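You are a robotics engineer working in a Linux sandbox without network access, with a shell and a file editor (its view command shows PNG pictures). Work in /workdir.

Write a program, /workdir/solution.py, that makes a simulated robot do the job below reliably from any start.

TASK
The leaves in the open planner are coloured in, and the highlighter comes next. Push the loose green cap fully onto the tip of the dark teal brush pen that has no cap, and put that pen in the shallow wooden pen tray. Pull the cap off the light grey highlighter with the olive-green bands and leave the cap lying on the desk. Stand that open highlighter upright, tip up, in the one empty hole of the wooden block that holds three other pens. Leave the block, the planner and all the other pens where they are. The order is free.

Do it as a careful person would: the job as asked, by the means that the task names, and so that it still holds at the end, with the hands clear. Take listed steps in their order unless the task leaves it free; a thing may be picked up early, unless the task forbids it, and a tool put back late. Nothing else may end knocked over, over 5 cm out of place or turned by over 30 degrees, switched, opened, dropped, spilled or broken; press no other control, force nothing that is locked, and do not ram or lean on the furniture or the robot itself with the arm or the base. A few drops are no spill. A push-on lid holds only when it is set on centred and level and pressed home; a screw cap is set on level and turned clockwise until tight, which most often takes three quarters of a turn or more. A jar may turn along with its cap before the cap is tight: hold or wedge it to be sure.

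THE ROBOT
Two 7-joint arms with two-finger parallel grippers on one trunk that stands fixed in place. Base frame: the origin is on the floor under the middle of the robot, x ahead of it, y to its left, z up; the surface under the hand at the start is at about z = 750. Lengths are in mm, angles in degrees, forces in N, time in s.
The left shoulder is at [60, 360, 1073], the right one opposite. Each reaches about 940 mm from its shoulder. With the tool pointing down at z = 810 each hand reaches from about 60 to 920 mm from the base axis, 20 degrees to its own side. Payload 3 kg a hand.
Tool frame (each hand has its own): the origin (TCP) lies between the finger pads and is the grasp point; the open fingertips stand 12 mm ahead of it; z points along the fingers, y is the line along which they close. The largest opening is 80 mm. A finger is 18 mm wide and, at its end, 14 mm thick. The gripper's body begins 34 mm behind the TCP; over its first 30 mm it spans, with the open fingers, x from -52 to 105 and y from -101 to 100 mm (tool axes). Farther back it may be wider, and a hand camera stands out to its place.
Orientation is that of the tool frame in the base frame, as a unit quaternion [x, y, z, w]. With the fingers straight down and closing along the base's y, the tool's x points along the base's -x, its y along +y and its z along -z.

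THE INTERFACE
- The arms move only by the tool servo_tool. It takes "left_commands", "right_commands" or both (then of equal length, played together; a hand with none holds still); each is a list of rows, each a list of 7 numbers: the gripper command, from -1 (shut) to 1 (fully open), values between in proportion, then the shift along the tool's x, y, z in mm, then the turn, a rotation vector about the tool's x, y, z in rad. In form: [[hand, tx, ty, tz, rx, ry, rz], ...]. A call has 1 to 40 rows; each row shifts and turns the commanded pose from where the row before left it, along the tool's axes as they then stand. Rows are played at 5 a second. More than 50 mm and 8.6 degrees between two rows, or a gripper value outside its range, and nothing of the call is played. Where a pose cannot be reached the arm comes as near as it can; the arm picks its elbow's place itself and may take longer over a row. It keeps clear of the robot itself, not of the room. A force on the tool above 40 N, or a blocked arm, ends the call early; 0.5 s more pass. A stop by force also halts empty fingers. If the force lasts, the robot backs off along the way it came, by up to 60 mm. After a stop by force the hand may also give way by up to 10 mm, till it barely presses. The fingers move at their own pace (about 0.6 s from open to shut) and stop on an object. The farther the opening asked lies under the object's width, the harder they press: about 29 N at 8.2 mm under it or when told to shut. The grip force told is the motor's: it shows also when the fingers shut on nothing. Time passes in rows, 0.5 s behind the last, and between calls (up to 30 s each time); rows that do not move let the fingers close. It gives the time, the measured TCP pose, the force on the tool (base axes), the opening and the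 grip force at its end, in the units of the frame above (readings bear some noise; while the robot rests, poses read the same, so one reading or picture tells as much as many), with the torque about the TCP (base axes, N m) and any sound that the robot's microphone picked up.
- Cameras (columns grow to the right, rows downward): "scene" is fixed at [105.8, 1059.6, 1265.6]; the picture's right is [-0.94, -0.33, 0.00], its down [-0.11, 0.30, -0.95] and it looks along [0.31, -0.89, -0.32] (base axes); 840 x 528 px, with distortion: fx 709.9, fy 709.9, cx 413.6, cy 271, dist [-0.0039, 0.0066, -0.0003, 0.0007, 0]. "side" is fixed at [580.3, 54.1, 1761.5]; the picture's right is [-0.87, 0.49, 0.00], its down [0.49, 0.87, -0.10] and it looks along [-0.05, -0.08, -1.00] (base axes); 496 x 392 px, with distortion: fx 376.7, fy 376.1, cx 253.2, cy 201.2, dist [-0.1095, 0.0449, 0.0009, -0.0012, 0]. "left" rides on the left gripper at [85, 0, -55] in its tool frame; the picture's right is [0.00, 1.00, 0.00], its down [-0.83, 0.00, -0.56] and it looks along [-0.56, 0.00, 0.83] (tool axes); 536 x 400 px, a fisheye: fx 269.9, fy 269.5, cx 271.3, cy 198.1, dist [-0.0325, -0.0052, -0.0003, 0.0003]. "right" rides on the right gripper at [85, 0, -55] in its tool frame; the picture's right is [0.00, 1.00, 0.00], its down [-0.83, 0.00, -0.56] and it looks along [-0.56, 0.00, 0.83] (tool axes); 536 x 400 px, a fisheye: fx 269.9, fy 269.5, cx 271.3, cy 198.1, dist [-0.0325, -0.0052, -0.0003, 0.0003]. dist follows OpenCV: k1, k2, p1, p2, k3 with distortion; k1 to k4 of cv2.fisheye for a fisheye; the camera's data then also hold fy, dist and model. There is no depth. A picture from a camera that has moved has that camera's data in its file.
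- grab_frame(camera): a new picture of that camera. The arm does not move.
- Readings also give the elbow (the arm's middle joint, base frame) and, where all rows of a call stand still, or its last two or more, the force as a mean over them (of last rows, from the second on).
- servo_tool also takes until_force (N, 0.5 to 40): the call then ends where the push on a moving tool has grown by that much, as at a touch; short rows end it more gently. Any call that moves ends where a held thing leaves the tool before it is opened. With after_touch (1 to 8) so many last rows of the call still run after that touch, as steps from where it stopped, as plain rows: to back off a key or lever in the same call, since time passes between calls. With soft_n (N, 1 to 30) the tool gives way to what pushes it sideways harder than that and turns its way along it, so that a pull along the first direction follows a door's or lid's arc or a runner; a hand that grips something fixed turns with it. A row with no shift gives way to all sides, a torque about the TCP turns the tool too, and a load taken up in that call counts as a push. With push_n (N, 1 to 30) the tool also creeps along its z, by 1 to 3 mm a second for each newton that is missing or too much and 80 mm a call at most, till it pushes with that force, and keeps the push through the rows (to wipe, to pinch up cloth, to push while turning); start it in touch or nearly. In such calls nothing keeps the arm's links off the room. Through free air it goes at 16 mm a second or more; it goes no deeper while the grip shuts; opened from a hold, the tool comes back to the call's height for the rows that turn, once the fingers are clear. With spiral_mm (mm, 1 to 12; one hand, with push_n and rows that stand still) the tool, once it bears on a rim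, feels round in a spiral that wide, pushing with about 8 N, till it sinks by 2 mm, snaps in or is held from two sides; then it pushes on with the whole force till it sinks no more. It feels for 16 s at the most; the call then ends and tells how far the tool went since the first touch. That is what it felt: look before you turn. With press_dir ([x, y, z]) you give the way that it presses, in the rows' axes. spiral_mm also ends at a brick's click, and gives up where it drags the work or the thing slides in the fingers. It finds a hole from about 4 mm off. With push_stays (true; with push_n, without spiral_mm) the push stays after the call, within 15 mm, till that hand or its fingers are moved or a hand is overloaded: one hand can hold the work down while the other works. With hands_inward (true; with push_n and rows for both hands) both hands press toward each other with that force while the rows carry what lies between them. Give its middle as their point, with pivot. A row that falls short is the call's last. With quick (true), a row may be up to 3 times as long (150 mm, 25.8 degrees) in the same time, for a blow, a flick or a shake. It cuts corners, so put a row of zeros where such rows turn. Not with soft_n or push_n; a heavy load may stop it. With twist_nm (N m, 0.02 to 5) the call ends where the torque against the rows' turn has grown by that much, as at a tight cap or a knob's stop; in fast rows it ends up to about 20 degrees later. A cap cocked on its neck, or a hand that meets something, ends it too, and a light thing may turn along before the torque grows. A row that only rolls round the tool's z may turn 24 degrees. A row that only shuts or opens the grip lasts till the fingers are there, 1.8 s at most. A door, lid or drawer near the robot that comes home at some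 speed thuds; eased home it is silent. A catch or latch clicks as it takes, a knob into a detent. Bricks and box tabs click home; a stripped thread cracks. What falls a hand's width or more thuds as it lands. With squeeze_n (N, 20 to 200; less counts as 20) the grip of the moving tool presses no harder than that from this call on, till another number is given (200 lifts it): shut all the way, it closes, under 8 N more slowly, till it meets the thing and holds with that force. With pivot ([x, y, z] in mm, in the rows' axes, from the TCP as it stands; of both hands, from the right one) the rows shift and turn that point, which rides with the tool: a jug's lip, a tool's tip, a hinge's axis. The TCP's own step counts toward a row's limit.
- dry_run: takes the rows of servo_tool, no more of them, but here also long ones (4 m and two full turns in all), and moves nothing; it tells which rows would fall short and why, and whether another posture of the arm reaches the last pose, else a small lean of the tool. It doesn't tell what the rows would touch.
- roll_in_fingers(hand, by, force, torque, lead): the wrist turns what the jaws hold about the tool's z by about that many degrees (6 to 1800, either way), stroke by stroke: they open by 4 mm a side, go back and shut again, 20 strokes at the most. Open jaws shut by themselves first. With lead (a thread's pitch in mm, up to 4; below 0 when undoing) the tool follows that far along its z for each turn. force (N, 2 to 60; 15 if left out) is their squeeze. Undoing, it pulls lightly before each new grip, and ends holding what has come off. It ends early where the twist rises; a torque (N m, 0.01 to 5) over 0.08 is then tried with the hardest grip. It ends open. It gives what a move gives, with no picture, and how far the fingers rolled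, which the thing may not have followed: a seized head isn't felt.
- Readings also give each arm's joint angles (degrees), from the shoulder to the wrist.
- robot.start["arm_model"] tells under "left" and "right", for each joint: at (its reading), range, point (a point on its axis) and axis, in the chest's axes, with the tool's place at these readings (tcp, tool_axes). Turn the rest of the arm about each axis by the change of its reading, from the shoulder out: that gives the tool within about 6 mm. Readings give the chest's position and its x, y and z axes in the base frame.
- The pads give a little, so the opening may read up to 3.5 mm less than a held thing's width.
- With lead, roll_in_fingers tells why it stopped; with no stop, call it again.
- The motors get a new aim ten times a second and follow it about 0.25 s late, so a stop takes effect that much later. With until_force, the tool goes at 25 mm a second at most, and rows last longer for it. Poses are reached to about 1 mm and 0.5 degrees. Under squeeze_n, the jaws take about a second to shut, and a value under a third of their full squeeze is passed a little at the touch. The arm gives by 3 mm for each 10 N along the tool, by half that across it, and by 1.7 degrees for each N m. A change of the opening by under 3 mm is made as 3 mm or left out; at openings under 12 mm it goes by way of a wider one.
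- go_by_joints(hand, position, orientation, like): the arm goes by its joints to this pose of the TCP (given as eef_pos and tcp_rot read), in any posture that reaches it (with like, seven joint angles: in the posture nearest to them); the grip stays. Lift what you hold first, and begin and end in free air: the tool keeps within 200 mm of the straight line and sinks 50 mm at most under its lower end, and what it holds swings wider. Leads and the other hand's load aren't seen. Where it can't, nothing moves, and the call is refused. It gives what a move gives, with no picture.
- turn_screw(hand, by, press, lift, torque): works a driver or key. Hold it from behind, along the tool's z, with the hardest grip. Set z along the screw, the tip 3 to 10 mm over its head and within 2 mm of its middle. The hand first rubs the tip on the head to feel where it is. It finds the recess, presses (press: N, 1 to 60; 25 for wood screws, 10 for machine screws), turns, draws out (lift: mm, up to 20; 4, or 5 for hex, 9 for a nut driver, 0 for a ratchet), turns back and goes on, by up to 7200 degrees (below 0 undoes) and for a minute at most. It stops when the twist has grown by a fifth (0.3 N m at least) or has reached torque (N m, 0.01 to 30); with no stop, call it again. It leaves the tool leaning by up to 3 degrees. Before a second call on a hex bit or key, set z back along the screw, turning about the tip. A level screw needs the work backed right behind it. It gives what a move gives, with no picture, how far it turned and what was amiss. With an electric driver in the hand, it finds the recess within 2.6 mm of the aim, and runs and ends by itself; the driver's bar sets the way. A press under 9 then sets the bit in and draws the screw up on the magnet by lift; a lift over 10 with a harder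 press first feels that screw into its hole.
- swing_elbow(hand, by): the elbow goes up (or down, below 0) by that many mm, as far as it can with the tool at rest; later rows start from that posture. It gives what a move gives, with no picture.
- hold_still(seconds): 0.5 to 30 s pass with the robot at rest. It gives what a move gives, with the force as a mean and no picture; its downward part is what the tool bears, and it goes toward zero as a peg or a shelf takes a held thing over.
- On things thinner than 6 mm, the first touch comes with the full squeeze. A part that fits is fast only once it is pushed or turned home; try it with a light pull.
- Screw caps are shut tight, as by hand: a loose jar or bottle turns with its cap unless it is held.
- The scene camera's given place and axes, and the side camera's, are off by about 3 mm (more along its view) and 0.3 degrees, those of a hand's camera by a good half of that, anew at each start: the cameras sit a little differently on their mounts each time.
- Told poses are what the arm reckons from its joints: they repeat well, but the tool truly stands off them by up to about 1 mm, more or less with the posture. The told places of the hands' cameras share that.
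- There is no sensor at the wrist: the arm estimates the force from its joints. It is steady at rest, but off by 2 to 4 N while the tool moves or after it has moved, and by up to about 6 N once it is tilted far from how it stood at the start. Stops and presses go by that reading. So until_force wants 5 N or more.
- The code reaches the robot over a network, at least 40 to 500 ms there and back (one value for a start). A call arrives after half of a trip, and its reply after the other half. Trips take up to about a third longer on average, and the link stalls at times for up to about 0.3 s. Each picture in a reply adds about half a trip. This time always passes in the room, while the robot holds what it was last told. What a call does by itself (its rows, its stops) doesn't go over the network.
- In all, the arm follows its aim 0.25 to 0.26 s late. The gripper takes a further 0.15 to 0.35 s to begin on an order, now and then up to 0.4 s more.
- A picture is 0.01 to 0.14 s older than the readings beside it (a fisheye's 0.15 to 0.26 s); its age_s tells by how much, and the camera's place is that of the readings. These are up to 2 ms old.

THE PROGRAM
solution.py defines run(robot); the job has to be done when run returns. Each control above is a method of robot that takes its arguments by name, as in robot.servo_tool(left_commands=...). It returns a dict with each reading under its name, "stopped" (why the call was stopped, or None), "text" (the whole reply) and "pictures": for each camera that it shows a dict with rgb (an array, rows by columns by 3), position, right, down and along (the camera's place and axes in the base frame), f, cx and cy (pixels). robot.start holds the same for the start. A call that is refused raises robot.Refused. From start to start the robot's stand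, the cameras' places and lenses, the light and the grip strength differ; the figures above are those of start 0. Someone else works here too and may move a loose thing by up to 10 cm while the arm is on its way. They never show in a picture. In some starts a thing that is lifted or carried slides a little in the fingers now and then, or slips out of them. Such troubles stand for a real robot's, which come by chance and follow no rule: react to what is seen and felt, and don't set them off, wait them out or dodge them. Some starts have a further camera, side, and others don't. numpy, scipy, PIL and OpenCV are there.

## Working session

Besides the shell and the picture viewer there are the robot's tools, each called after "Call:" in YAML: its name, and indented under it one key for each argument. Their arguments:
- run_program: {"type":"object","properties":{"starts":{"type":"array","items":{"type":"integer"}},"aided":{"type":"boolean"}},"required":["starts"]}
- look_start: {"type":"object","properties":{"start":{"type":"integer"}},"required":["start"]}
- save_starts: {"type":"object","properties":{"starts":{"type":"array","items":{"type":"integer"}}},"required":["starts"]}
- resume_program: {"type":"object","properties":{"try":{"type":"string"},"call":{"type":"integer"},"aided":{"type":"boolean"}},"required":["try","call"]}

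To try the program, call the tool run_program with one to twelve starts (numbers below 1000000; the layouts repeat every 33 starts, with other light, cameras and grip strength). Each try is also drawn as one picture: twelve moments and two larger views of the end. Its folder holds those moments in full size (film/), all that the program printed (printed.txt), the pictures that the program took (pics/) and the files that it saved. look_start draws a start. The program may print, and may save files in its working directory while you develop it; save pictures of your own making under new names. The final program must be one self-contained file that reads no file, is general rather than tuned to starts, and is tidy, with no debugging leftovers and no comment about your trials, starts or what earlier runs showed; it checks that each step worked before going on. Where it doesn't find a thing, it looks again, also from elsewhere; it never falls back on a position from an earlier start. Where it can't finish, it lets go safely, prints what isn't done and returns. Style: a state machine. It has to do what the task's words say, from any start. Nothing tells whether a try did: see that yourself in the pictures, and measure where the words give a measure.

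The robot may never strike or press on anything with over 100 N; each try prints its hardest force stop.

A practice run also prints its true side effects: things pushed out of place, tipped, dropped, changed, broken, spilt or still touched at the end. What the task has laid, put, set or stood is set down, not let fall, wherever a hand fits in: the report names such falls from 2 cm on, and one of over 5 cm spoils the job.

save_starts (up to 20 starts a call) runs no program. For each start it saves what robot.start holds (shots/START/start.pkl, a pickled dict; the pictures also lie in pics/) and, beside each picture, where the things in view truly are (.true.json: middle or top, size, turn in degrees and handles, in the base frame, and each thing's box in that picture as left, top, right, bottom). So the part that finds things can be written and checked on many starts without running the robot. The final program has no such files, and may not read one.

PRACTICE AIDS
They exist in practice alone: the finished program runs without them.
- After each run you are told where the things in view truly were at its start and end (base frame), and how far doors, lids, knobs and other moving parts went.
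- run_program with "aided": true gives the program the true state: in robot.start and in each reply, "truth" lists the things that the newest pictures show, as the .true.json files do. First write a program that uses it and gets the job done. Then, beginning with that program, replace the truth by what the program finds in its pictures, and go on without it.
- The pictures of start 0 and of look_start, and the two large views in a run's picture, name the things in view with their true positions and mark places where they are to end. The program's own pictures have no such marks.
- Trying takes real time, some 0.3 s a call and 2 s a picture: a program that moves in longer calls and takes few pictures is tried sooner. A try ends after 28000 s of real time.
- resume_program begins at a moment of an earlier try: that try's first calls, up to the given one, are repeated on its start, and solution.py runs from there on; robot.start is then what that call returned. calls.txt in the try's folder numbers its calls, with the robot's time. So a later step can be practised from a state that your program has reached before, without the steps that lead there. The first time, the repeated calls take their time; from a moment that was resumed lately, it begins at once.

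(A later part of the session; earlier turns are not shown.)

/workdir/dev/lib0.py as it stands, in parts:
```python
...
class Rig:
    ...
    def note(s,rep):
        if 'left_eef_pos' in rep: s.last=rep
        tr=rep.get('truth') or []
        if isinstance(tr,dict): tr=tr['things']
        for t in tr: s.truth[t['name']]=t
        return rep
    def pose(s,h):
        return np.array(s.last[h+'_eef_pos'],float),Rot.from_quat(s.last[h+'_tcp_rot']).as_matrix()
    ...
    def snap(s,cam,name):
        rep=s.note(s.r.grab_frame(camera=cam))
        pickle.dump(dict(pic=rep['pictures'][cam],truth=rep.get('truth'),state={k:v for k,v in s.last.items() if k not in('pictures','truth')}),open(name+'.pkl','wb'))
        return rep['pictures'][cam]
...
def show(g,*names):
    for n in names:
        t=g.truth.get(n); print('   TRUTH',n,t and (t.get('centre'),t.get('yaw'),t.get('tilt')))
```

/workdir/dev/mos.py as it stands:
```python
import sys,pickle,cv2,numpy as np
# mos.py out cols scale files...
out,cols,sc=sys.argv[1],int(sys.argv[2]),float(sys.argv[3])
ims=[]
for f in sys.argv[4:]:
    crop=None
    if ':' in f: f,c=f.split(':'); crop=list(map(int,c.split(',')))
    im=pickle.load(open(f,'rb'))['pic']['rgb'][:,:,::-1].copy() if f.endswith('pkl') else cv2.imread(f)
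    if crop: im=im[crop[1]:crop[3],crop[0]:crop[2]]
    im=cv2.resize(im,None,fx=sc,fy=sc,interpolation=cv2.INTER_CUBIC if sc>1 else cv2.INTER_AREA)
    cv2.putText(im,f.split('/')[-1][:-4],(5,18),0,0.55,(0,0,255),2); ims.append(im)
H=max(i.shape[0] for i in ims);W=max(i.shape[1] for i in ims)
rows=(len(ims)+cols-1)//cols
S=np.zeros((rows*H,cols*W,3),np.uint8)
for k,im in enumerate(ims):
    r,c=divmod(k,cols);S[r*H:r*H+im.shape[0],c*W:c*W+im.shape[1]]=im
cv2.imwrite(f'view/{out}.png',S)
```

```bash
cd /workdir; R=$(ls -d runs/* | tail -1); echo $R; head -c 5500 $R/printed.txt; python3 dev/mos.py m 3 1.0 $R/pen_held.pkl $R/cap_held.pkl $R/capR.pkl $R/preL.pkl $R/preR.pkl $R/preS.pkl:0,0,536,400
```

```text
runs/004_start0
 move right [ 780 -130  900] err [ 0.1 -0.9  0.9] 0.23 F [-0.9, 1.7, 1.0] open 80.0 q [8.6, 49.4, 13.6, 70.0, -11.7, 61.9, -67.0]
 move right [816.5 -97.7 828.5] err [ 0.4  1.  -0.4] 0.24 F [0.4, 0.9, 0.8] open 22.1 q [9.5, 70.4, 18.0, 44.0, -9.7, 66.2, -83.3]
 move right [815.1 -91.4 783. ] err [-0.5  0.6 -0.1] 0.16 F [-0.4, 0.2, 0.8] open 22.1 q [11.0, 76.6, 17.5, 38.9, -9.8, 65.0, -83.6]
 move right [815.1 -91.4 783. ] err [-0.2 -0.5  0. ] 0.23 F [-0.5, 0.3, 1.4] open 22.1 q [10.9, 76.6, 17.5, 38.9, -9.8, 65.1, -83.7]
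STOP stopped in row 7 (right hand): the force on the tool changed by as much as was asked; the commanded pose now lies on the row's line, as far along as the tool got
 move right [814.6 -89.3 767.1] err [ 1.  -1.8 11.1] 0.16 F [0.3, 0.4, 1.7] open 22.1 q [11.5, 78.4, 17.4, 36.3, -9.8, 65.9, -83.8]
touch at [815.6 -91.1 778.2] thing z in tool 9.266546510147412
 move right [815.6 -91.2 779.2] err [-0.3  0.1 -0.9] 0.44 F [0.8, 1.0, 1.2] open 22.1 q [11.5, 78.6, 17.4, 35.9, -9.8, 66.2, -84.3]
 jaws right 0 9.0 29.5 [0.3, 0.3, 0.3] None
 move right [815.4 -91.1 808.4] err [-0.4 -0.2 -0.5] 0.0 F [-0.7, 0.7, 0.0] open 9.0 q [10.5, 73.4, 17.7, 41.1, -9.7, 66.2, -83.7]
pen centre in hand [14.62246658  0.47778982  9.438495  ] [-0.99997047 -0.00756338  0.0013609 ]
   TRUTH sage brush pen ([818.0, -103.0, 797.0], 18.0, 82)
   TRUTH rose brush pen ([767.0, -217.0, 755.0], 154.0, 90)
 move right [ 650 -250  980] err [1.1 1.7 1.2] 0.11 F [1.1, 0.4, 0.0] open 9.0 q [-5.6, 15.3, 17.2, 113.0, -5.8, 52.5, -75.4]
 move left [ 680  100 1000] err [-0.3 -0.1  0.6] 0.25 F [1.1, -0.4, 0.5] open 80.0 q [13.0, 25.6, 11.5, 94.1, -5.8, 60.8, 46.1]
[-0.48480962 -0.87461971 -0.        ]
 move left [720  49 900] err [ 0.5  0.  -0.4] 0.16 F [0.0, -0.4, 0.4] open 80.0 q [22.2, 43.0, 4.0, 80.3, -3.0, 56.8, 87.7]
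 move left [721.9  52.5 827. ] err [ 0.5 -0.2  0. ] 0.08 F [0.9, -1.5, 1.4] open 28.5 q [22.4, 49.7, 3.2, 80.0, -3.2, 50.5, 87.7]
 move left [721.9  52.5 781. ] err [-0.6  0.8 -0.2] 0.14 F [0.1, -1.3, 1.2] open 28.5 q [22.7, 54.3, 2.8, 78.9, -3.2, 46.9, 87.7]
 move left [721.9  52.5 781. ] err [ 0.1 -0.6  0.4] 0.14 F [0.4, -1.6, 1.6] open 28.5 q [22.8, 54.5, 2.8, 78.4, -3.2, 47.2, 87.7]
STOP stopped in row 5 (left hand): the force on the tool changed by as much as was asked; the commanded pose now lies on the row's line, as far along as the tool got
 move left [721.9  52.5 765. ] err [ 0.8 -0.7 10. ] 0.14 F [1.3, -0.7, 1.5] open 28.5 q [22.9, 55.3, 2.7, 77.9, -3.2, 46.9, 87.7]
touch at [722.7  51.8 775. ] thing z in tool 8.0
 move left [722.7  51.8 776. ] err [-0.7  0.   0.2] 0.48 F [1.5, -1.7, 0.6] open 28.5 q [22.6, 55.0, 3.0, 78.5, -3.0, 46.3, 87.5]
 jaws left 0 11.8 29.2 [0.5, -2.2, -0.3] None
 move left [722.   52.  806.4] err [ 0.   0.2 -0.5] 0.0 F [2.1, -0.6, 0.4] open 11.8 q [22.5, 51.6, 3.1, 80.0, -2.9, 48.3, 86.9]
cap centre in hand [3.54134133 0.32341986 9.41882695] [ 0.99995518 -0.00747638  0.00580898]
   TRUTH sage pen cap ([720.0, 49.0, 797.0], 151.0, 90)
 move left [ 700  100 1000] err [ 0.3 -0.9  0.2] 0.16 F [0.5, -0.4, -0.6] open 11.8 q [20.2, 28.8, 2.5, 88.6, -1.5, 62.6, 84.0]
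 move left [ 620  250 1000] err [-0.7 -0.5  0.6] 0.53 F [-0.2, -0.6, 0.0] open 11.8 q [5.4, 8.2, 6.0, 119.1, -1.3, 52.8, 12.4]
 move left [ 620  250 1000] err [ 0.2 -0.1 -0.3] 0.27 F [0.1, -1.4, 0.9] open 11.8 q [1.6, 8.5, 9.8, 118.8, -1.6, 53.0, -47.6]
 move right [ 620 -250 1000] err [ 0.  -0.1 -0.3] 0.43 F [0.5, 1.5, -0.7] open 9.0 q [-3.5, 8.6, 15.0, 118.9, -2.8, 52.9, -47.3]
 move left [ 620  200 1000] err [-0.2  0.7  0.1] 0.42 F [-0.8, -0.6, 0.6] open 11.8 q [-8.3, 19.3, 6.0, 118.5, 76.1, 79.4, 43.3]
 move right [ 620 -200 1050] err [-0.6 -0.2  0.8] 0.73 F [-2.1, -1.5, -2.5] open 9.0 q [-20.8, 26.5, 15.7, 117.7, 90.2, 100.2, 37.6]
 move left [640.  10. 940.] err [-0.1 -0.5  0.9] 0.21 F [-1.2, 0.4, 0.1] open 11.8 q [4.9, 32.8, 15.1, 107.8, 88.1, 61.1, 41.9]
   TRUTH sage pen cap ([640.0, 0.0, 942.0], 179.0, 164)
   TRUTH sage brush pen ([619.0, -195.0, 1066.0], 150.0, 164)
 move right [ 640.   -91.7 1029.7] err [-0.1 -0.3 -0.3] 0.17 F [-2.8, -0.4, -3.5] open 9.0 q [-12.6, 32.7, 20.4, 111.9, 96.1, 90.4, 36.0]
 move right [ 640.   -33.7 1045.3] err [ 0.4 -0.1  0. ] 0.35 F [-2.9, -1.3, -2.4] open 9.0 q [-8.7, 32.5, 23.4, 110.1, 100.1, 85.2, 36.6]
 move right [ 640.   -33.7 1045.3] err [ 0.3 -0.3  0. ] 0.21 F [-2.6, -1.9, -2.6] open 9.0 q [-8.9, 32.7, 23.4, 110.1, 100.2, 85.5, 36.5]
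 move right [ 640.   -33.7 1045.3] err [-1.1  0.4 -0.3] 0.21 F [-2.9, -1.3, -2.1] open 9.0 q [-8.9, 32.6, 23.5, 110.3, 100.3, 85.5, 36.4]
 move right [ 640.   -33.7 1045.3] err [ 0.3 -0.3 -0.3] 0.29 F [-2.9, -0.4, -3.1] open 9.0 q [-8.9, 32.7, 23.5, 110.1, 100.2, 85.5, 36.5]
   TRUTH sage pen cap ([640.0, 0.0, 942.0], 179.0, 164)
   TRUTH sage brush pen ([640.0, -29.0, 1061.0], 151.0, 165)
time_s: 59.3
left_eef_pos: [640.2, 9.8, 940.5]
left_tcp_rot: [-0.561, 0.562, -0.429, -0.431]
left_force: [0.1, 0.2, -0.5]
left_moment: [0.05, 0.11, 0.2]
left_opening: 11.8
left_finger_force: 29.3
left_joint angles: [4.8, 32.9, 15.0, 107.8, 88.1, 61.2, 41.9]
left_elbow: [296.0, 318.9, 1295.0]
right_eef_pos: [640.3, -34.0, 1045.0]
right_tcp_rot: [-0.43, -0.429, -0.561, 0.563]
right_force: [-2.9, -0.4, -3.1]
right_moment: [0.37, 0.01, 0.06]
right_opening: 9.0
right_finger_force: 28.8
right_joint angles: [-8.9, 32.7, 23.5, 110.1, 100.2, 85.5, 36.5]
right_elbow: [297.0, -363.9, 1298.0]
right joints allow a turn about the tool's z of: [80.0, -240.0]
chest po
```

View /workdir/view/m.png

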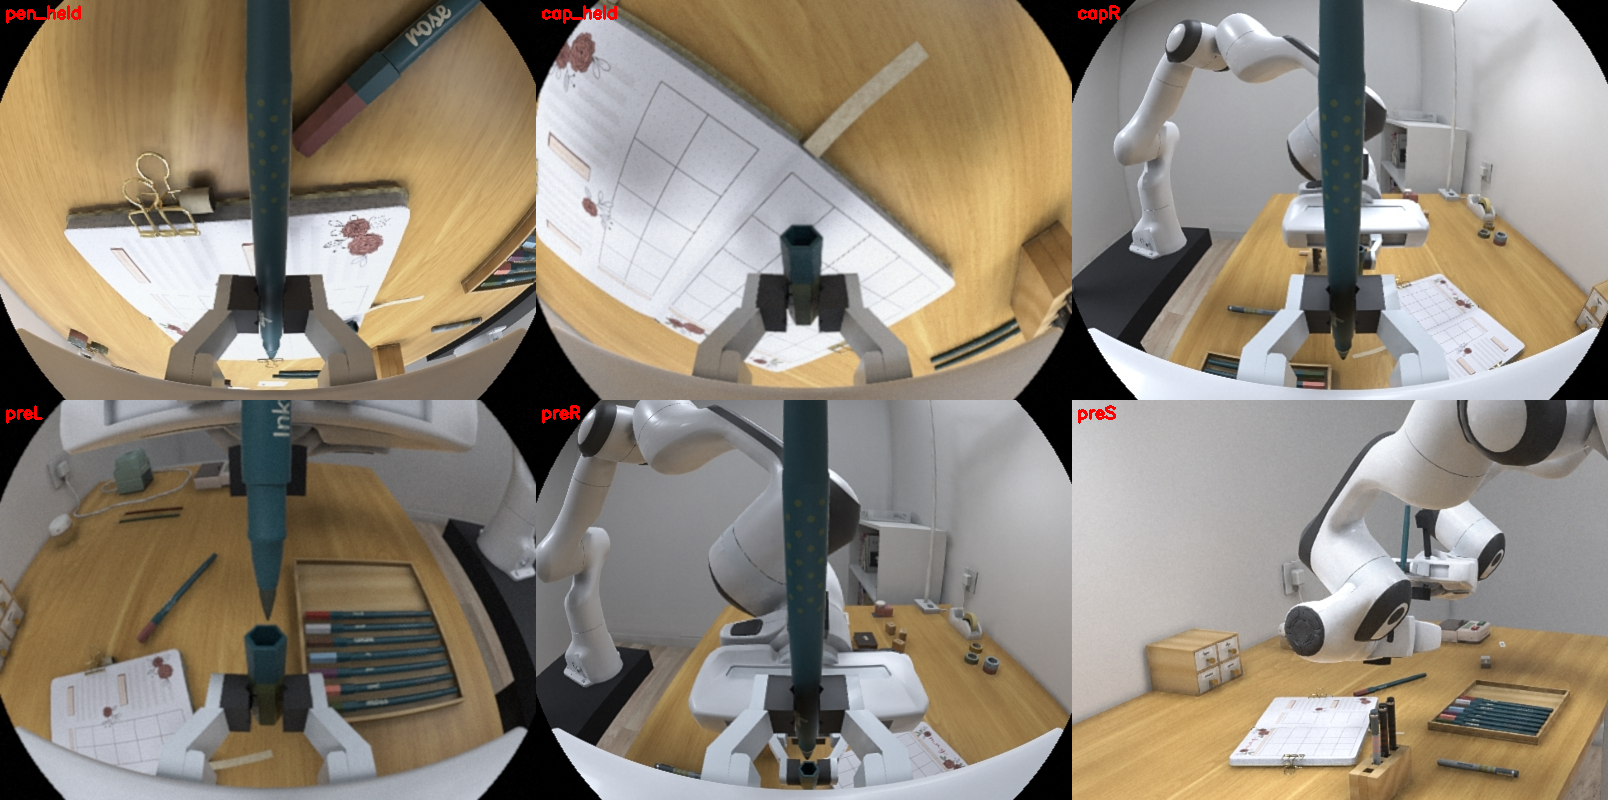

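```bash
cd /workdir; tail -5 runs/004_start0/calls.txt; cat > dev/ex3.py <<'E'
def run(robot):
    g=Rig(robot); g.grip={'left':-1,'right':-1}
    def rel(tag):
        pl,Rl=g.pose('left');pr,Rr=g.pose('right');r=g.last
        print(tag,'rel',np.round(Rl.T@(pr-pl),1),'FL',np.round(Rl.T@r['left_force'],1),'FR',np.round(Rl.T@r['right_force'],1),r['left_opening'],r['right_opening'],(r['stopped'] or '')[:70],[l for l in r['text'].split('\n') if 'sound' in l or 'heard' in l])
    rel('0')
    for k,d in enumerate([20,10,6,3,3,3,3,3,3,3,3,3]):
        n=int(np.ceil(d/3))
        g.note(robot.servo_tool(right_commands=[[-1,-d/n,0,0,0,0,0]]*n+[[-1,0,0,0,0,0,0]]*2)); rel(str(k))
        if k in(2,7): g.snap('left','in%d'%k)
        if g.last['stopped']: break
    print(g.last['text'][:400])
    g.snap('left','inE');show(g,'sage pen cap','sage brush pen')
    for k,d in enumerate([4,4,3,3,3,3,3,3,3]):
        g.note(robot.servo_tool(right_commands=[[-1,d,0,0,0,0,0]]+[[-1,0,0,0,0,0,0]]*2)); rel('back')
    g.snap('left','out');show(g,'sage pen cap','sage brush pen')
E
cat dev/lib0.py dev/ex3.py > solution.py
```

```text
31 58.2 s servo_tool
32 59.3 s servo_tool
33 59.6 s grab_frame
34 60.1 s grab_frame
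35 60.6 s grab_frame
```

Call:
resume_program:
  try: "runs/004_start0"
  call: 32
  aided: true

```text
start 0: the program ran to its end; ended at 94 s after 25 calls; force stops 0; side effects: pen sage is still touched; pen sage/cap is still touched; picture: runs/005_start0/film.png
truly, at the start (base frame, mm): sage brush pen middle [818.0, -104.0, 767.0], turned 13.0 degrees; pen tray top [500.0, -150.0, 755.0], turned -90.0 degrees; olive highlighter middle [468.0, 100.0, 756.0], turned -90.0 degrees; marker stand's hole top [570.0, 256.0, 754.0], turned 90.0 degrees; blush highlighter cap middle [571.0, 230.0, 872.0], turned -180.0 degrees; sepia fineliner cap middle [571.0, 204.0, 872.0], turned -180.0 degrees; black fineliner cap middle [571.0, 178.0, 872.0], turned -180.0 degrees; mist pen cap middle [572.0, -147.0, 761.0], turned -90.0 degrees; brick pen cap middle [570.0, -167.0, 761.0], turned -90.0 degrees; cocoa pen cap middle [571.0, -126.0, 761.0], turned -90.0 degrees; sky pen cap middle [570.0, -106.0, 761.0], turned -90.0 degrees; plum pen cap middle [572.0, -85.0, 761.0], turned -90.0 degrees; mist brush pen middle [497.0, -147.0, 760.0], turned -90.0 degrees; coral pen cap middle [571.0, -65.0, 761.0], turned -90.0 degrees; cocoa brush pen middle [496.0, -126.0, 760.0], turned -90.0 degrees; brick brush pen middle [495.0, -167.0, 760.0], turned -90.0 degrees
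truly, at the end (base frame, mm): sage brush pen middle [640.0, -20.0, 1028.0], turned 151.0 degrees; pen tray top [500.0, -150.0, 755.0], turned -90.0 degrees; olive highlighter middle [468.0, 100.0, 756.0], turned -90.0 degrees; marker stand's hole top [570.0, 256.0, 754.0], turned 90.0 degrees; sage pen cap middle [640.0, 0.0, 937.0], turned 154.0 degrees; bookmark ribbon middle [669.0, 11.0, 751.0], its own corners [[702.0, 16.0, 756.0], [700.0, 25.0, 756.0], [636.0, 6.0, 750.0], [639.0, -2.0, 750.0]], 100% lying open; black fineliner cap middle [571.0, 178.0, 872.0], turned -180.0 degrees; moss pen cap middle [570.0, -44.0, 761.0], turned -90.0 degrees; coral pen cap middle [571.0, -65.0, 761.0], turned -90.0 degrees; plum pen cap middle [572.0, -85.0, 761.0], turned -90.0 degrees; sepia fineliner cap middle [571.0, 204.0, 872.0], turned -180.0 degrees; sky pen cap middle [570.0, -106.0, 761.0], turned -90.0 degrees; black fineliner middle [570.0, 178.0, 816.0], turned -180.0 degrees; cocoa pen cap middle [571.0, -126.0, 761.0], turned -90.0 degrees; blush highlighter cap middle [571.0, 230.0, 872.0], turned -180.0 degrees; moss brush pen middle [495.0, -44.0, 760.0], turned -90.0 degrees
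truly, parts that move: binder clip lever turns from 0 (shut) to 68 (open) degrees: 31.4 at the start, 31.4 to 31.4 on the way, 31.4 at the end; planner cover turns from 0 (shut) to 180 (open) degrees: 177.9 at the start, 177.9 to 178 on the way, 177.9 at the end; binder clip lever turns from 0 (shut) to 67 (open) degrees: 32.2 at the start, 32.2 to 32.4 on the way, 32.4 at the end; binder clip lever turns from 0 (shut) to 67 (open) degrees: 32.2 at the start, 32.1 to 34.1 on the way, 32.1 at the end; binder clip lever turns from 0 (shut) to 68 (open) degrees: 31.4 at the start, 31.4 to 31.4 on the way, 31.4 at the end
0 rel [112.4   0.   15. ] FL [-0.5 -0.1 -0.1] FR [-2.9  2.9  1.2] 11.8 9.0  []
0 rel [92.5  0.1 15.2] FL [-0.6 -0.1 -0. ] FR [-2.5  2.5  1.4] 11.8 9.0  []
1 rel [91.8 -0.1 15.3] FL [-10.6  -2.4   0. ] FR [10.3  4.4  2. ] 11.8 9.0  []
2 rel [90.7  0.  14.2] FL [-16.1  -2.1   0. ] FR [14.3  4.6  2.3] 12.2 9.0  []
3 rel [88.5 -0.1 12.8] FL [-17.7  -2.3   2.3] FR [15.6  4.6  1.4] 11.8 9.0  []
4 rel [87.5 -0.3 12.5] FL [-19.7  -3.1   2.2] FR [18.8  4.3  0.8] 11.8 9.0  []
5 rel [66.8 -0.4 14.6] FL [-0.3 -0.1 -0.5] FR [-2.5  3.8  1.1] 10.6 9.0  []
6 rel [65.  -0.3 15.1] FL [-0.4  0.  -0.2] FR [-2.4  2.2  1.2] 10.6 9.0  []
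7 rel [62.4 -0.5 15.2] FL [-4.2  0.9 -0.7] FR [0.5 3.  2.7] 10.6 9.0  []
8 rel [62.1 -0.2 14.8] FL [-5.8  0.7 -0.3] FR [5.5 2.6 1.9] 10.6 9.0  []
9 rel [61.7 -0.3 15.3] FL [-8.8  0.4 -1.2] FR [7.8 2.7 1.9] 10.6 9.0  []
10 rel [61.5 -0.4 15.3] FL [-11.9  -1.1  -0.2] FR [11.5  2.6  1.9] 10.6 9.0  []
11 rel [61.2 -0.5 15. ] FL [-15.   -1.6  -0.6] FR [13.8  3.4  3. ] 10.6 9.0  []
time_s: 79.8
left_eef_pos: [640.7, 12.4, 935.4]
left_tcp_rot: [0.564, -0.561, 0.428, 0.428]
left_force: [1.5, 4.6, -14.3]
left_mean force: [1.47, 4.72, -14.29]
left_moment: [0.34, 0.03, 0.45]
left_opening: 10.6
left_finger_force: 28.9
left_joint angles: [4.8, 33.2, 14.9, 107.9, 88.1, 60.8, 41.5]
left_elbow: [296.9, 319.0, 1294.0]
right_eef_pos: [641.4, -18.4, 990.4]
right_tcp_rot: [0.429, 0.432, 0
   TRUTH sage pen cap ([641.0, 3.0, 932.0], 154.0, 172)
   TRUTH sage brush pen ([641.0, -13.0, 1006.0], 151.0, 166)
back rel [61.5 -0.5 15.4] FL [-12.   -0.7  -0.9] FR [9.4 2.9 2.1] 10.6 9.0  []
back rel [61.7 -0.4 15.2] FL [-7.6 -0.5 -1.3] FR [4.8 3.  2.8] 10.6 9.0  []
back rel [62.2 -0.6 15.1] FL [-3.8  0.  -0.4] FR [0.9 3.6 2.8] 10.6 9.0  []
back rel [63.  -0.8 15.1] FL [ 0.8  0.3 -0.5] FR [-2.7  3.5  2.5] 10.6 9.0  []
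back rel [66.1 -0.9 14.4] FL [ 0.5 -0.  -0. ] FR [-3.8  2.1  1.7] 10.6 9.0  []
back rel [69.2 -0.  14.9] FL [ 1.1 -0.   0.5] FR [-2.5  3.4  2.3] 10.6 9.0  []
back rel [72.  -0.3 15.1] FL [ 1.  -0.1  0.7] FR [-2.5  1.9  2.7] 10.6 9.0  []
back rel [74.8 -0.4 14.5] FL [ 1.1 -0.1  0.6] FR [-3.8  3.   1.5] 10.6 9.0  []
back rel [77.9 -0.8 14.9] FL [ 1.  -0.   0.7] FR [-3.2  3.6  2.3] 10.6 9.0  []
   TRUTH sage pen cap ([640.0, 0.0, 937.0], 154.0, 172)
   TRUTH sage brush pen ([640.0, -20.0, 1028.0], 151.0, 167)
```

```bash
cd /workdir; R=$(ls -d runs/* | tail -1); echo $R; head -c 2200 $R/printed.txt; python3 dev/mos.py m 4 1.3 $R/in2.pkl:150,0,390,400 $R/in7.pkl:150,0,390,400 $R/inE.pkl:150,0,390,400 $R/out.pkl:150,0,390,400
```

```text
runs/005_start0
0 rel [112.4   0.   15. ] FL [-0.5 -0.1 -0.1] FR [-2.9  2.9  1.2] 11.8 9.0  []
0 rel [92.5  0.1 15.2] FL [-0.6 -0.1 -0. ] FR [-2.5  2.5  1.4] 11.8 9.0  []
1 rel [91.8 -0.1 15.3] FL [-10.6  -2.4   0. ] FR [10.3  4.4  2. ] 11.8 9.0  []
2 rel [90.7  0.  14.2] FL [-16.1  -2.1   0. ] FR [14.3  4.6  2.3] 12.2 9.0  []
3 rel [88.5 -0.1 12.8] FL [-17.7  -2.3   2.3] FR [15.6  4.6  1.4] 11.8 9.0  []
4 rel [87.5 -0.3 12.5] FL [-19.7  -3.1   2.2] FR [18.8  4.3  0.8] 11.8 9.0  []
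5 rel [66.8 -0.4 14.6] FL [-0.3 -0.1 -0.5] FR [-2.5  3.8  1.1] 10.6 9.0  []
6 rel [65.  -0.3 15.1] FL [-0.4  0.  -0.2] FR [-2.4  2.2  1.2] 10.6 9.0  []
7 rel [62.4 -0.5 15.2] FL [-4.2  0.9 -0.7] FR [0.5 3.  2.7] 10.6 9.0  []
8 rel [62.1 -0.2 14.8] FL [-5.8  0.7 -0.3] FR [5.5 2.6 1.9] 10.6 9.0  []
9 rel [61.7 -0.3 15.3] FL [-8.8  0.4 -1.2] FR [7.8 2.7 1.9] 10.6 9.0  []
10 rel [61.5 -0.4 15.3] FL [-11.9  -1.1  -0.2] FR [11.5  2.6  1.9] 10.6 9.0  []
11 rel [61.2 -0.5 15. ] FL [-15.   -1.6  -0.6] FR [13.8  3.4  3. ] 10.6 9.0  []
time_s: 79.8
left_eef_pos: [640.7, 12.4, 935.4]
left_tcp_rot: [0.564, -0.561, 0.428, 0.428]
left_force: [1.5, 4.6, -14.3]
left_mean force: [1.47, 4.72, -14.29]
left_moment: [0.34, 0.03, 0.45]
left_opening: 10.6
left_finger_force: 28.9
left_joint angles: [4.8, 33.2, 14.9, 107.9, 88.1, 60.8, 41.5]
left_elbow: [296.9, 319.0, 1294.0]
right_eef_pos: [641.4, -18.4, 990.4]
right_tcp_rot: [0.429, 0.432, 0
   TRUTH sage pen cap ([641.0, 3.0, 932.0], 154.0, 172)
   TRUTH sage brush pen ([641.0, -13.0, 1006.0], 151.0, 166)
back rel [61.5 -0.5 15.4] FL [-12.   -0.7  -0.9] FR [9.4 2.9 2.1] 10.6 9.0  []
back rel [61.7 -0.4 15.2] FL [-7.6 -0.5 -1.3] FR [4.8 3.  2.8] 10.6 9.0  []
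back rel [62.2 -0.6 15.1] FL [-3.8  0.  -0.4] FR [0.9 3.6 2.8] 10.6 9.0  []
back rel [63.  -0.8 15.1] FL [ 0.8  0.3 -0.5] FR [-2.7  3.5  2.5] 10.6 9.0  []
back rel [66.1 -0.9 14.4] FL [ 0.5 -0.  -0. ] FR [-3.8  2.1  1.7] 10.6 9.0  []
back rel [69.2 -0.  14.9] FL [ 1.1 -0.   0.5] FR [-2.5  3.4  2.3] 10.6 9.0  []
back rel [72.  -0.3 15.1] FL [ 1.  -0.1  0.7] FR [-2.5  1.9  2.7] 10.6 9.0  []
back rel [74.8 -0.4 14.5] FL [ 1.1 -0.1  0.6] FR [-3.8  3.   1.5] 10.6 9.0  []
back rel [77.9 -0.8 14.9] FL [ 1.  -0.   0.7] FR [-3.2
```

View /workdir/view/m.png

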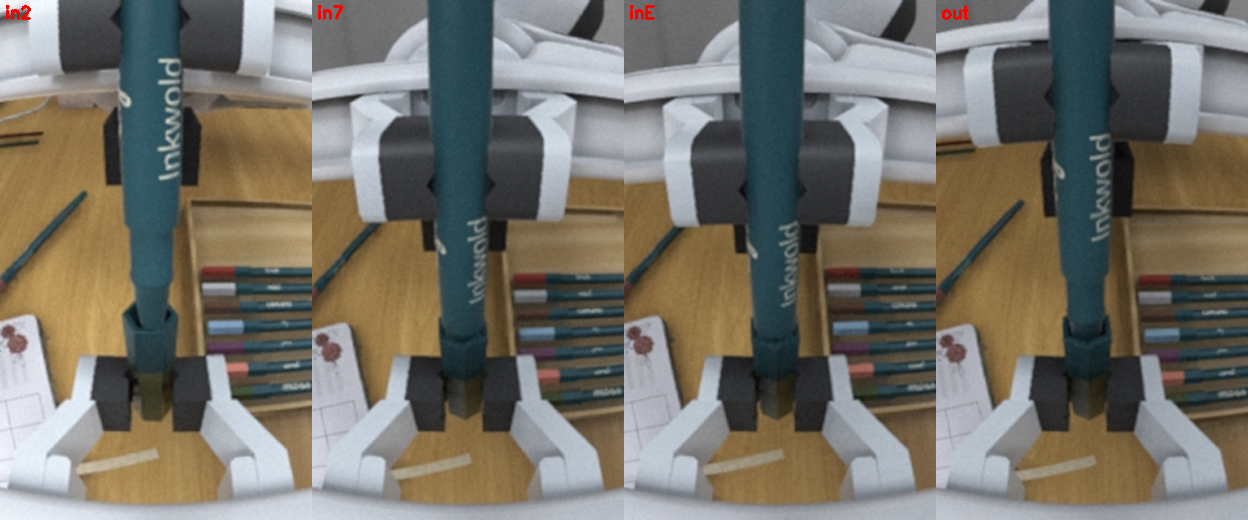

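```bash
cd /workdir; cat >> dev/lib0.py <<'E'
def rel(g,tag):
    pl,Rl=g.pose('left');pr,Rr=g.pose('right');r=g.last
    std=('left','right','time_s','chest','truth')
    print(tag,'rel',np.round(Rl.T@(pr-pl),1),'FL',np.round(Rl.T@r['left_force'],1),'FR',np.round(Rl.T@r['right_force'],1),r['left_opening'],r['right_opening'],[l[:110] for l in r['text'].split('\n') if not l.startswith(std)])
E
cat > dev/ex3.py <<'E'
def run(robot):
    g=Rig(robot); g.grip={'left':-1,'right':-1}
    g.note(robot.servo_tool(right_commands=[[-1,-8,0,-3.6,0,0,0]]+[[-1,0,0,0,0,0,0]]*2));rel(g,'0')
    g.snap('left','aL');g.snap('right','aR')
    for k,d in enumerate([8,6,6,6,6,6,4,4,4,4,4,4,4,4,4,4]):
        n=int(np.ceil(d/3))
        g.note(robot.servo_tool(right_commands=[[-1,-d/n,0,0,0,0,0]]*n+[[-1,0,0,0,0,0,0]]*2)); rel(g,str(k))
        if k in(2,7): g.snap('left','in%d'%k)
        if g.last['stopped'] or np.linalg.norm(g.last['left_force'])>30: break
    g.snap('left','inE');show(g,'sage pen cap','sage brush pen')
    for k,d in enumerate([10,10,6,4,4,4,4,4,4]):
        g.note(robot.servo_tool(right_commands=[[-1,d,0,0,0,0,0]]+[[-1,0,0,0,0,0,0]]*2)); rel(g,'back')
    g.snap('left','out');show(g,'sage pen cap','sage brush pen')
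    print('\n\n\n'+' '*1500)
E
cat dev/lib0.py dev/ex3.py > solution.py
```

```text
(no output)
```

Call:
resume_program:
  try: "runs/004_start0"
  call: 32
  aided: true

```text
start 0: the program ran to its end; ended at 104 s after 32 calls; force stops 0; side effects: pen sage is still touched; pen sage/cap is still touched; picture: runs/006_start0/film.png
truly, at the start (base frame, mm): sage brush pen middle [818.0, -104.0, 767.0], turned 13.0 degrees; pen tray top [500.0, -150.0, 755.0], turned -90.0 degrees; olive highlighter middle [468.0, 100.0, 756.0], turned -90.0 degrees; marker stand's hole top [570.0, 256.0, 754.0], turned 90.0 degrees; blush highlighter cap middle [571.0, 230.0, 872.0], turned -180.0 degrees; sepia fineliner cap middle [571.0, 204.0, 872.0], turned -180.0 degrees; black fineliner cap middle [571.0, 178.0, 872.0], turned -180.0 degrees; mist pen cap middle [572.0, -147.0, 761.0], turned -90.0 degrees; brick pen cap middle [570.0, -167.0, 761.0], turned -90.0 degrees; cocoa pen cap middle [571.0, -126.0, 761.0], turned -90.0 degrees; sky pen cap middle [570.0, -106.0, 761.0], turned -90.0 degrees; plum pen cap middle [572.0, -85.0, 761.0], turned -90.0 degrees; mist brush pen middle [497.0, -147.0, 760.0], turned -90.0 degrees; coral pen cap middle [571.0, -65.0, 761.0], turned -90.0 degrees; cocoa brush pen middle [496.0, -126.0, 760.0], turned -90.0 degrees; brick brush pen middle [495.0, -167.0, 760.0], turned -90.0 degrees
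truly, at the end (base frame, mm): sage brush pen middle [640.0, -23.0, 1025.0], turned 151.0 degrees; pen tray top [500.0, -150.0, 755.0], turned -90.0 degrees; olive highlighter middle [468.0, 100.0, 756.0], turned -90.0 degrees; marker stand's hole top [570.0, 256.0, 754.0], turned 90.0 degrees; sage pen cap middle [641.0, 6.0, 918.0], turned 178.0 degrees; bookmark ribbon middle [669.0, 11.0, 751.0], its own corners [[702.0, 16.0, 756.0], [700.0, 25.0, 756.0], [636.0, 6.0, 750.0], [639.0, -2.0, 750.0]], 100% lying open; black fineliner cap middle [571.0, 178.0, 872.0], turned -180.0 degrees; moss pen cap middle [570.0, -44.0, 761.0], turned -90.0 degrees; coral pen cap middle [571.0, -65.0, 761.0], turned -90.0 degrees; plum pen cap middle [572.0, -85.0, 761.0], turned -90.0 degrees; sepia fineliner cap middle [571.0, 204.0, 872.0], turned -180.0 degrees; sky pen cap middle [570.0, -106.0, 761.0], turned -90.0 degrees; black fineliner middle [570.0, 178.0, 816.0], turned -180.0 degrees; cocoa pen cap middle [571.0, -126.0, 761.0], turned -90.0 degrees; blush highlighter cap middle [571.0, 230.0, 872.0], turned -180.0 degrees; moss brush pen middle [495.0, -44.0, 760.0], turned -90.0 degrees
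L [-18.4  -1.5   1. ] FR [17.   4.5  2.2] 12.5 9.0 []
   TRUTH sage pen cap ([641.0, 10.0, 912.0], 179.0, 164)
   TRUTH sage brush pen ([641.0, -11.0, 984.0], 151.0, 164)
back rel [40.2 -0.6 18.5] FL [-8.3 -0.5  1.3] FR [6.4 2.7 1.7] 12.5 9.0 []
back rel [40.9 -0.8 18.7] FL [4.3 2.1 0.7] FR [-9.5  0.5  3. ] 12.5 9.0 []
back rel [52.9 -0.2 18.5] FL [ 0.9 -0.4  0.3] FR [-2.2  3.3  1.7] 12.5 9.0 ['heard: pop']
back rel [56.7 -0.7 18.5] FL [ 0.9 -0.4  0.3] FR [-2.7  2.5  1.9] 12.5 9.0 []
back rel [60.3 -0.9 18.8] FL [ 1.  -0.4  0.3] FR [-3.1  3.7  3. ] 12.5 9.0 []
back rel [64.6 -0.2 18.9] FL [ 0.9 -0.4  0.2] FR [-3.1  2.6  1.6] 12.5 9.0 []
back rel [68.1 -0.6 19.1] FL [ 0.9 -0.4  0.3] FR [-2.8  2.5  2. ] 12.5 9.0 []
back rel [72.7 -0.7 18.7] FL [ 0.9 -0.4  0.2] FR [-3.5  2.1  1.7] 12.5 9.0 []
back rel [76.6 -0.5 18.7] FL [ 0.5  0.1 -0. ] FR [-3.2  2.6  1.8] 12.5 9.0 []
   TRUTH sage pen cap ([641.0, 6.0, 918.0], 178.0, 165)
   TRUTH sage brush pen ([640.0, -23.0, 1025.0], 151.0, 165)
```

```bash
cd /workdir; R=$(ls -d runs/* | tail -1); echo $R; head -c 3200 $R/printed.txt | grep -v '^ *$'; python3 dev/mos.py m 4 2 $R/aL.pkl:170,40,370,340 $R/aR.pkl:170,100,370,400 $R/inE.pkl:170,40,370,340 $R/out.pkl:170,40,370,340
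```

```text
runs/006_start0
0 rel [104.   -0.3  18.5] FL [-0.5 -0.   0. ] FR [-2.2  2.1  1.9] 11.8 9.0 []
0 rel [96.3 -0.6 18. ] FL [-0.6 -0.   0.1] FR [-1.3  2.7  1.9] 11.8 9.0 []
1 rel [90.2 -0.  18.6] FL [-0.5 -0.1  0. ] FR [-2.1  2.9  2.1] 11.8 9.0 []
2 rel [84.5 -0.8 18.4] FL [-0.  -0.   0.2] FR [-1.9  3.8  2.3] 11.8 9.0 []
3 rel [78.2 -0.1 18.7] FL [-0.  -0.1  0.3] FR [-1.2  1.8  2.1] 11.8 9.0 []
4 rel [72.7 -0.6 18.7] FL [ 0.  -0.1 -0. ] FR [-2.1  2.1  1.6] 11.8 9.0 []
5 rel [67.2 -0.2 17.9] FL [-0.7  0.5 -0. ] FR [-1.4  1.7  1.8] 11.8 9.0 []
6 rel [66.9 -0.4 18. ] FL [-8.2 -1.   1.4] FR [6.9 3.5 1.1] 11.8 9.0 []
7 rel [66.7 -0.  18.4] FL [-12.   -0.9   0.1] FR [10.4  4.6  2.5] 11.8 9.0 []
8 rel [65.6 -0.5 18. ] FL [-16.8  -1.4  -0.6] FR [14.   4.2  1.7] 11.8 9.0 ['heard: snap']
9 rel [65.2 -0.3 17.8] FL [-18.2  -0.8   0.4] FR [17.9  4.   2.7] 11.8 9.0 []
10 rel [61.1 -0.5 18. ] FL [-19.2  -0.7  -0.5] FR [17.7  5.5  2.3] 12.2 9.0 []
11 rel [56.8 -0.3 18. ] FL [-18.8  -0.7  -0.3] FR [18.3  5.2  1.8] 12.2 9.0 []
12 rel [52.7 -0.5 18.3] FL [-18.8  -0.8   0. ] FR [17.4  5.2  1.9] 12.2 9.0 []
13 rel [49.2 -0.3 18.1] FL [-18.8  -0.5  -0.3] FR [18.4  3.9  2.3] 12.2 9.0 []
14 rel [44.7 -0.5 18.2] FL [-18.3  -2.3   0.6] FR [17.3  4.   1.7] 12.2 9.0 []
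15 rel [40.6 -0.5 18.3] FL [-18.4  -1.5   1. ] FR [17.   4.5  2.2] 12.5 9.0 []
   TRUTH sage pen cap ([641.0, 10.0, 912.0], 179.0, 164)
   TRUTH sage brush pen ([641.0, -11.0, 984.0], 151.0, 164)
back rel [40.2 -0.6 18.5] FL [-8.3 -0.5  1.3] FR [6.4 2.7 1.7] 12.5 9.0 []
back rel [40.9 -0.8 18.7] FL [4.3 2.1 0.7] FR [-9.5  0.5  3. ] 12.5 9.0 []
back rel [52.9 -0.2 18.5] FL [ 0.9 -0.4  0.3] FR [-2.2  3.3  1.7] 12.5 9.0 ['heard: pop']
back rel [56.7 -0.7 18.5] FL [ 0.9 -0.4  0.3] FR [-2.7  2.5  1.9] 12.5 9.0 []
back rel [60.3 -0.9 18.8] FL [ 1.  -0.4  0.3] FR [-3.1  3.7  3. ] 12.5 9.0 []
back rel [64.6 -0.2 18.9] FL [ 0.9 -0.4  0.2] FR [-3.1  2.6  1.6] 12.5 9.0 []
back rel [68.1 -0.6 19.1] FL [ 0.9 -0.4  0.3] FR [-2.8  2.5  2. ] 12.5 9.0 []
back rel [72.7 -0.7 18.7] FL [ 0.9 -0.4  0.2] FR [-3.5  2.1  1.7] 12.5 9.0 []
back rel [76.6 -0.5 18.7] FL [ 0.5  0.1 -0. ] FR [-3.2  2.6  1.8] 12.5 9.0 []
   TRUTH sage pen cap ([641.0, 6.0, 918.0], 178.0, 165)
   TRUTH sage brush pen ([640.0, -23.0, 1025.0], 151.0, 165)
```

View /workdir/view/m.png

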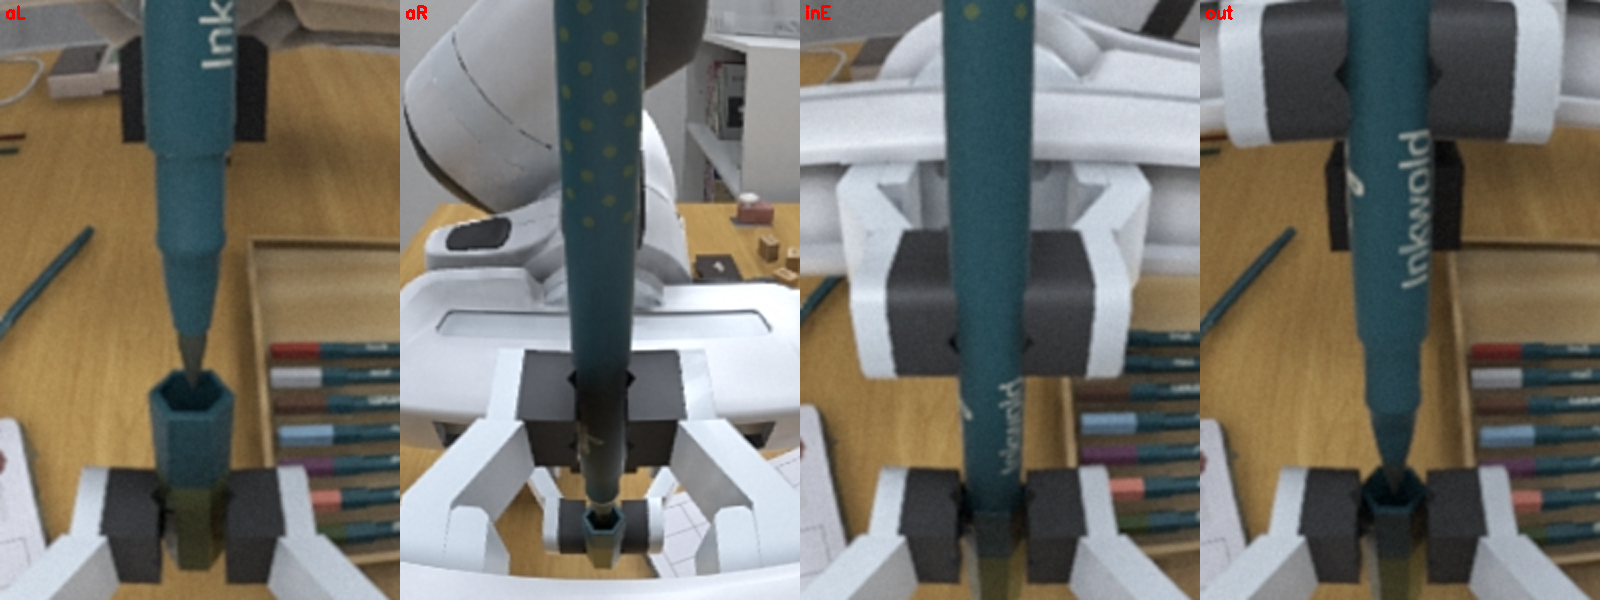

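```bash
cd /workdir; cat > solution.py <<'E'
def run(robot):
    r=robot.servo_tool(left_commands=[[-1,0,0,0,0,0,0]]*6,right_commands=[[-1,0,0,0,0,0,0]]*6)
    print(r['left_finger_force'],r['right_finger_force'],r['left_opening'],r['right_opening'],r['time_s'])
E
```

```text
(no output)
```

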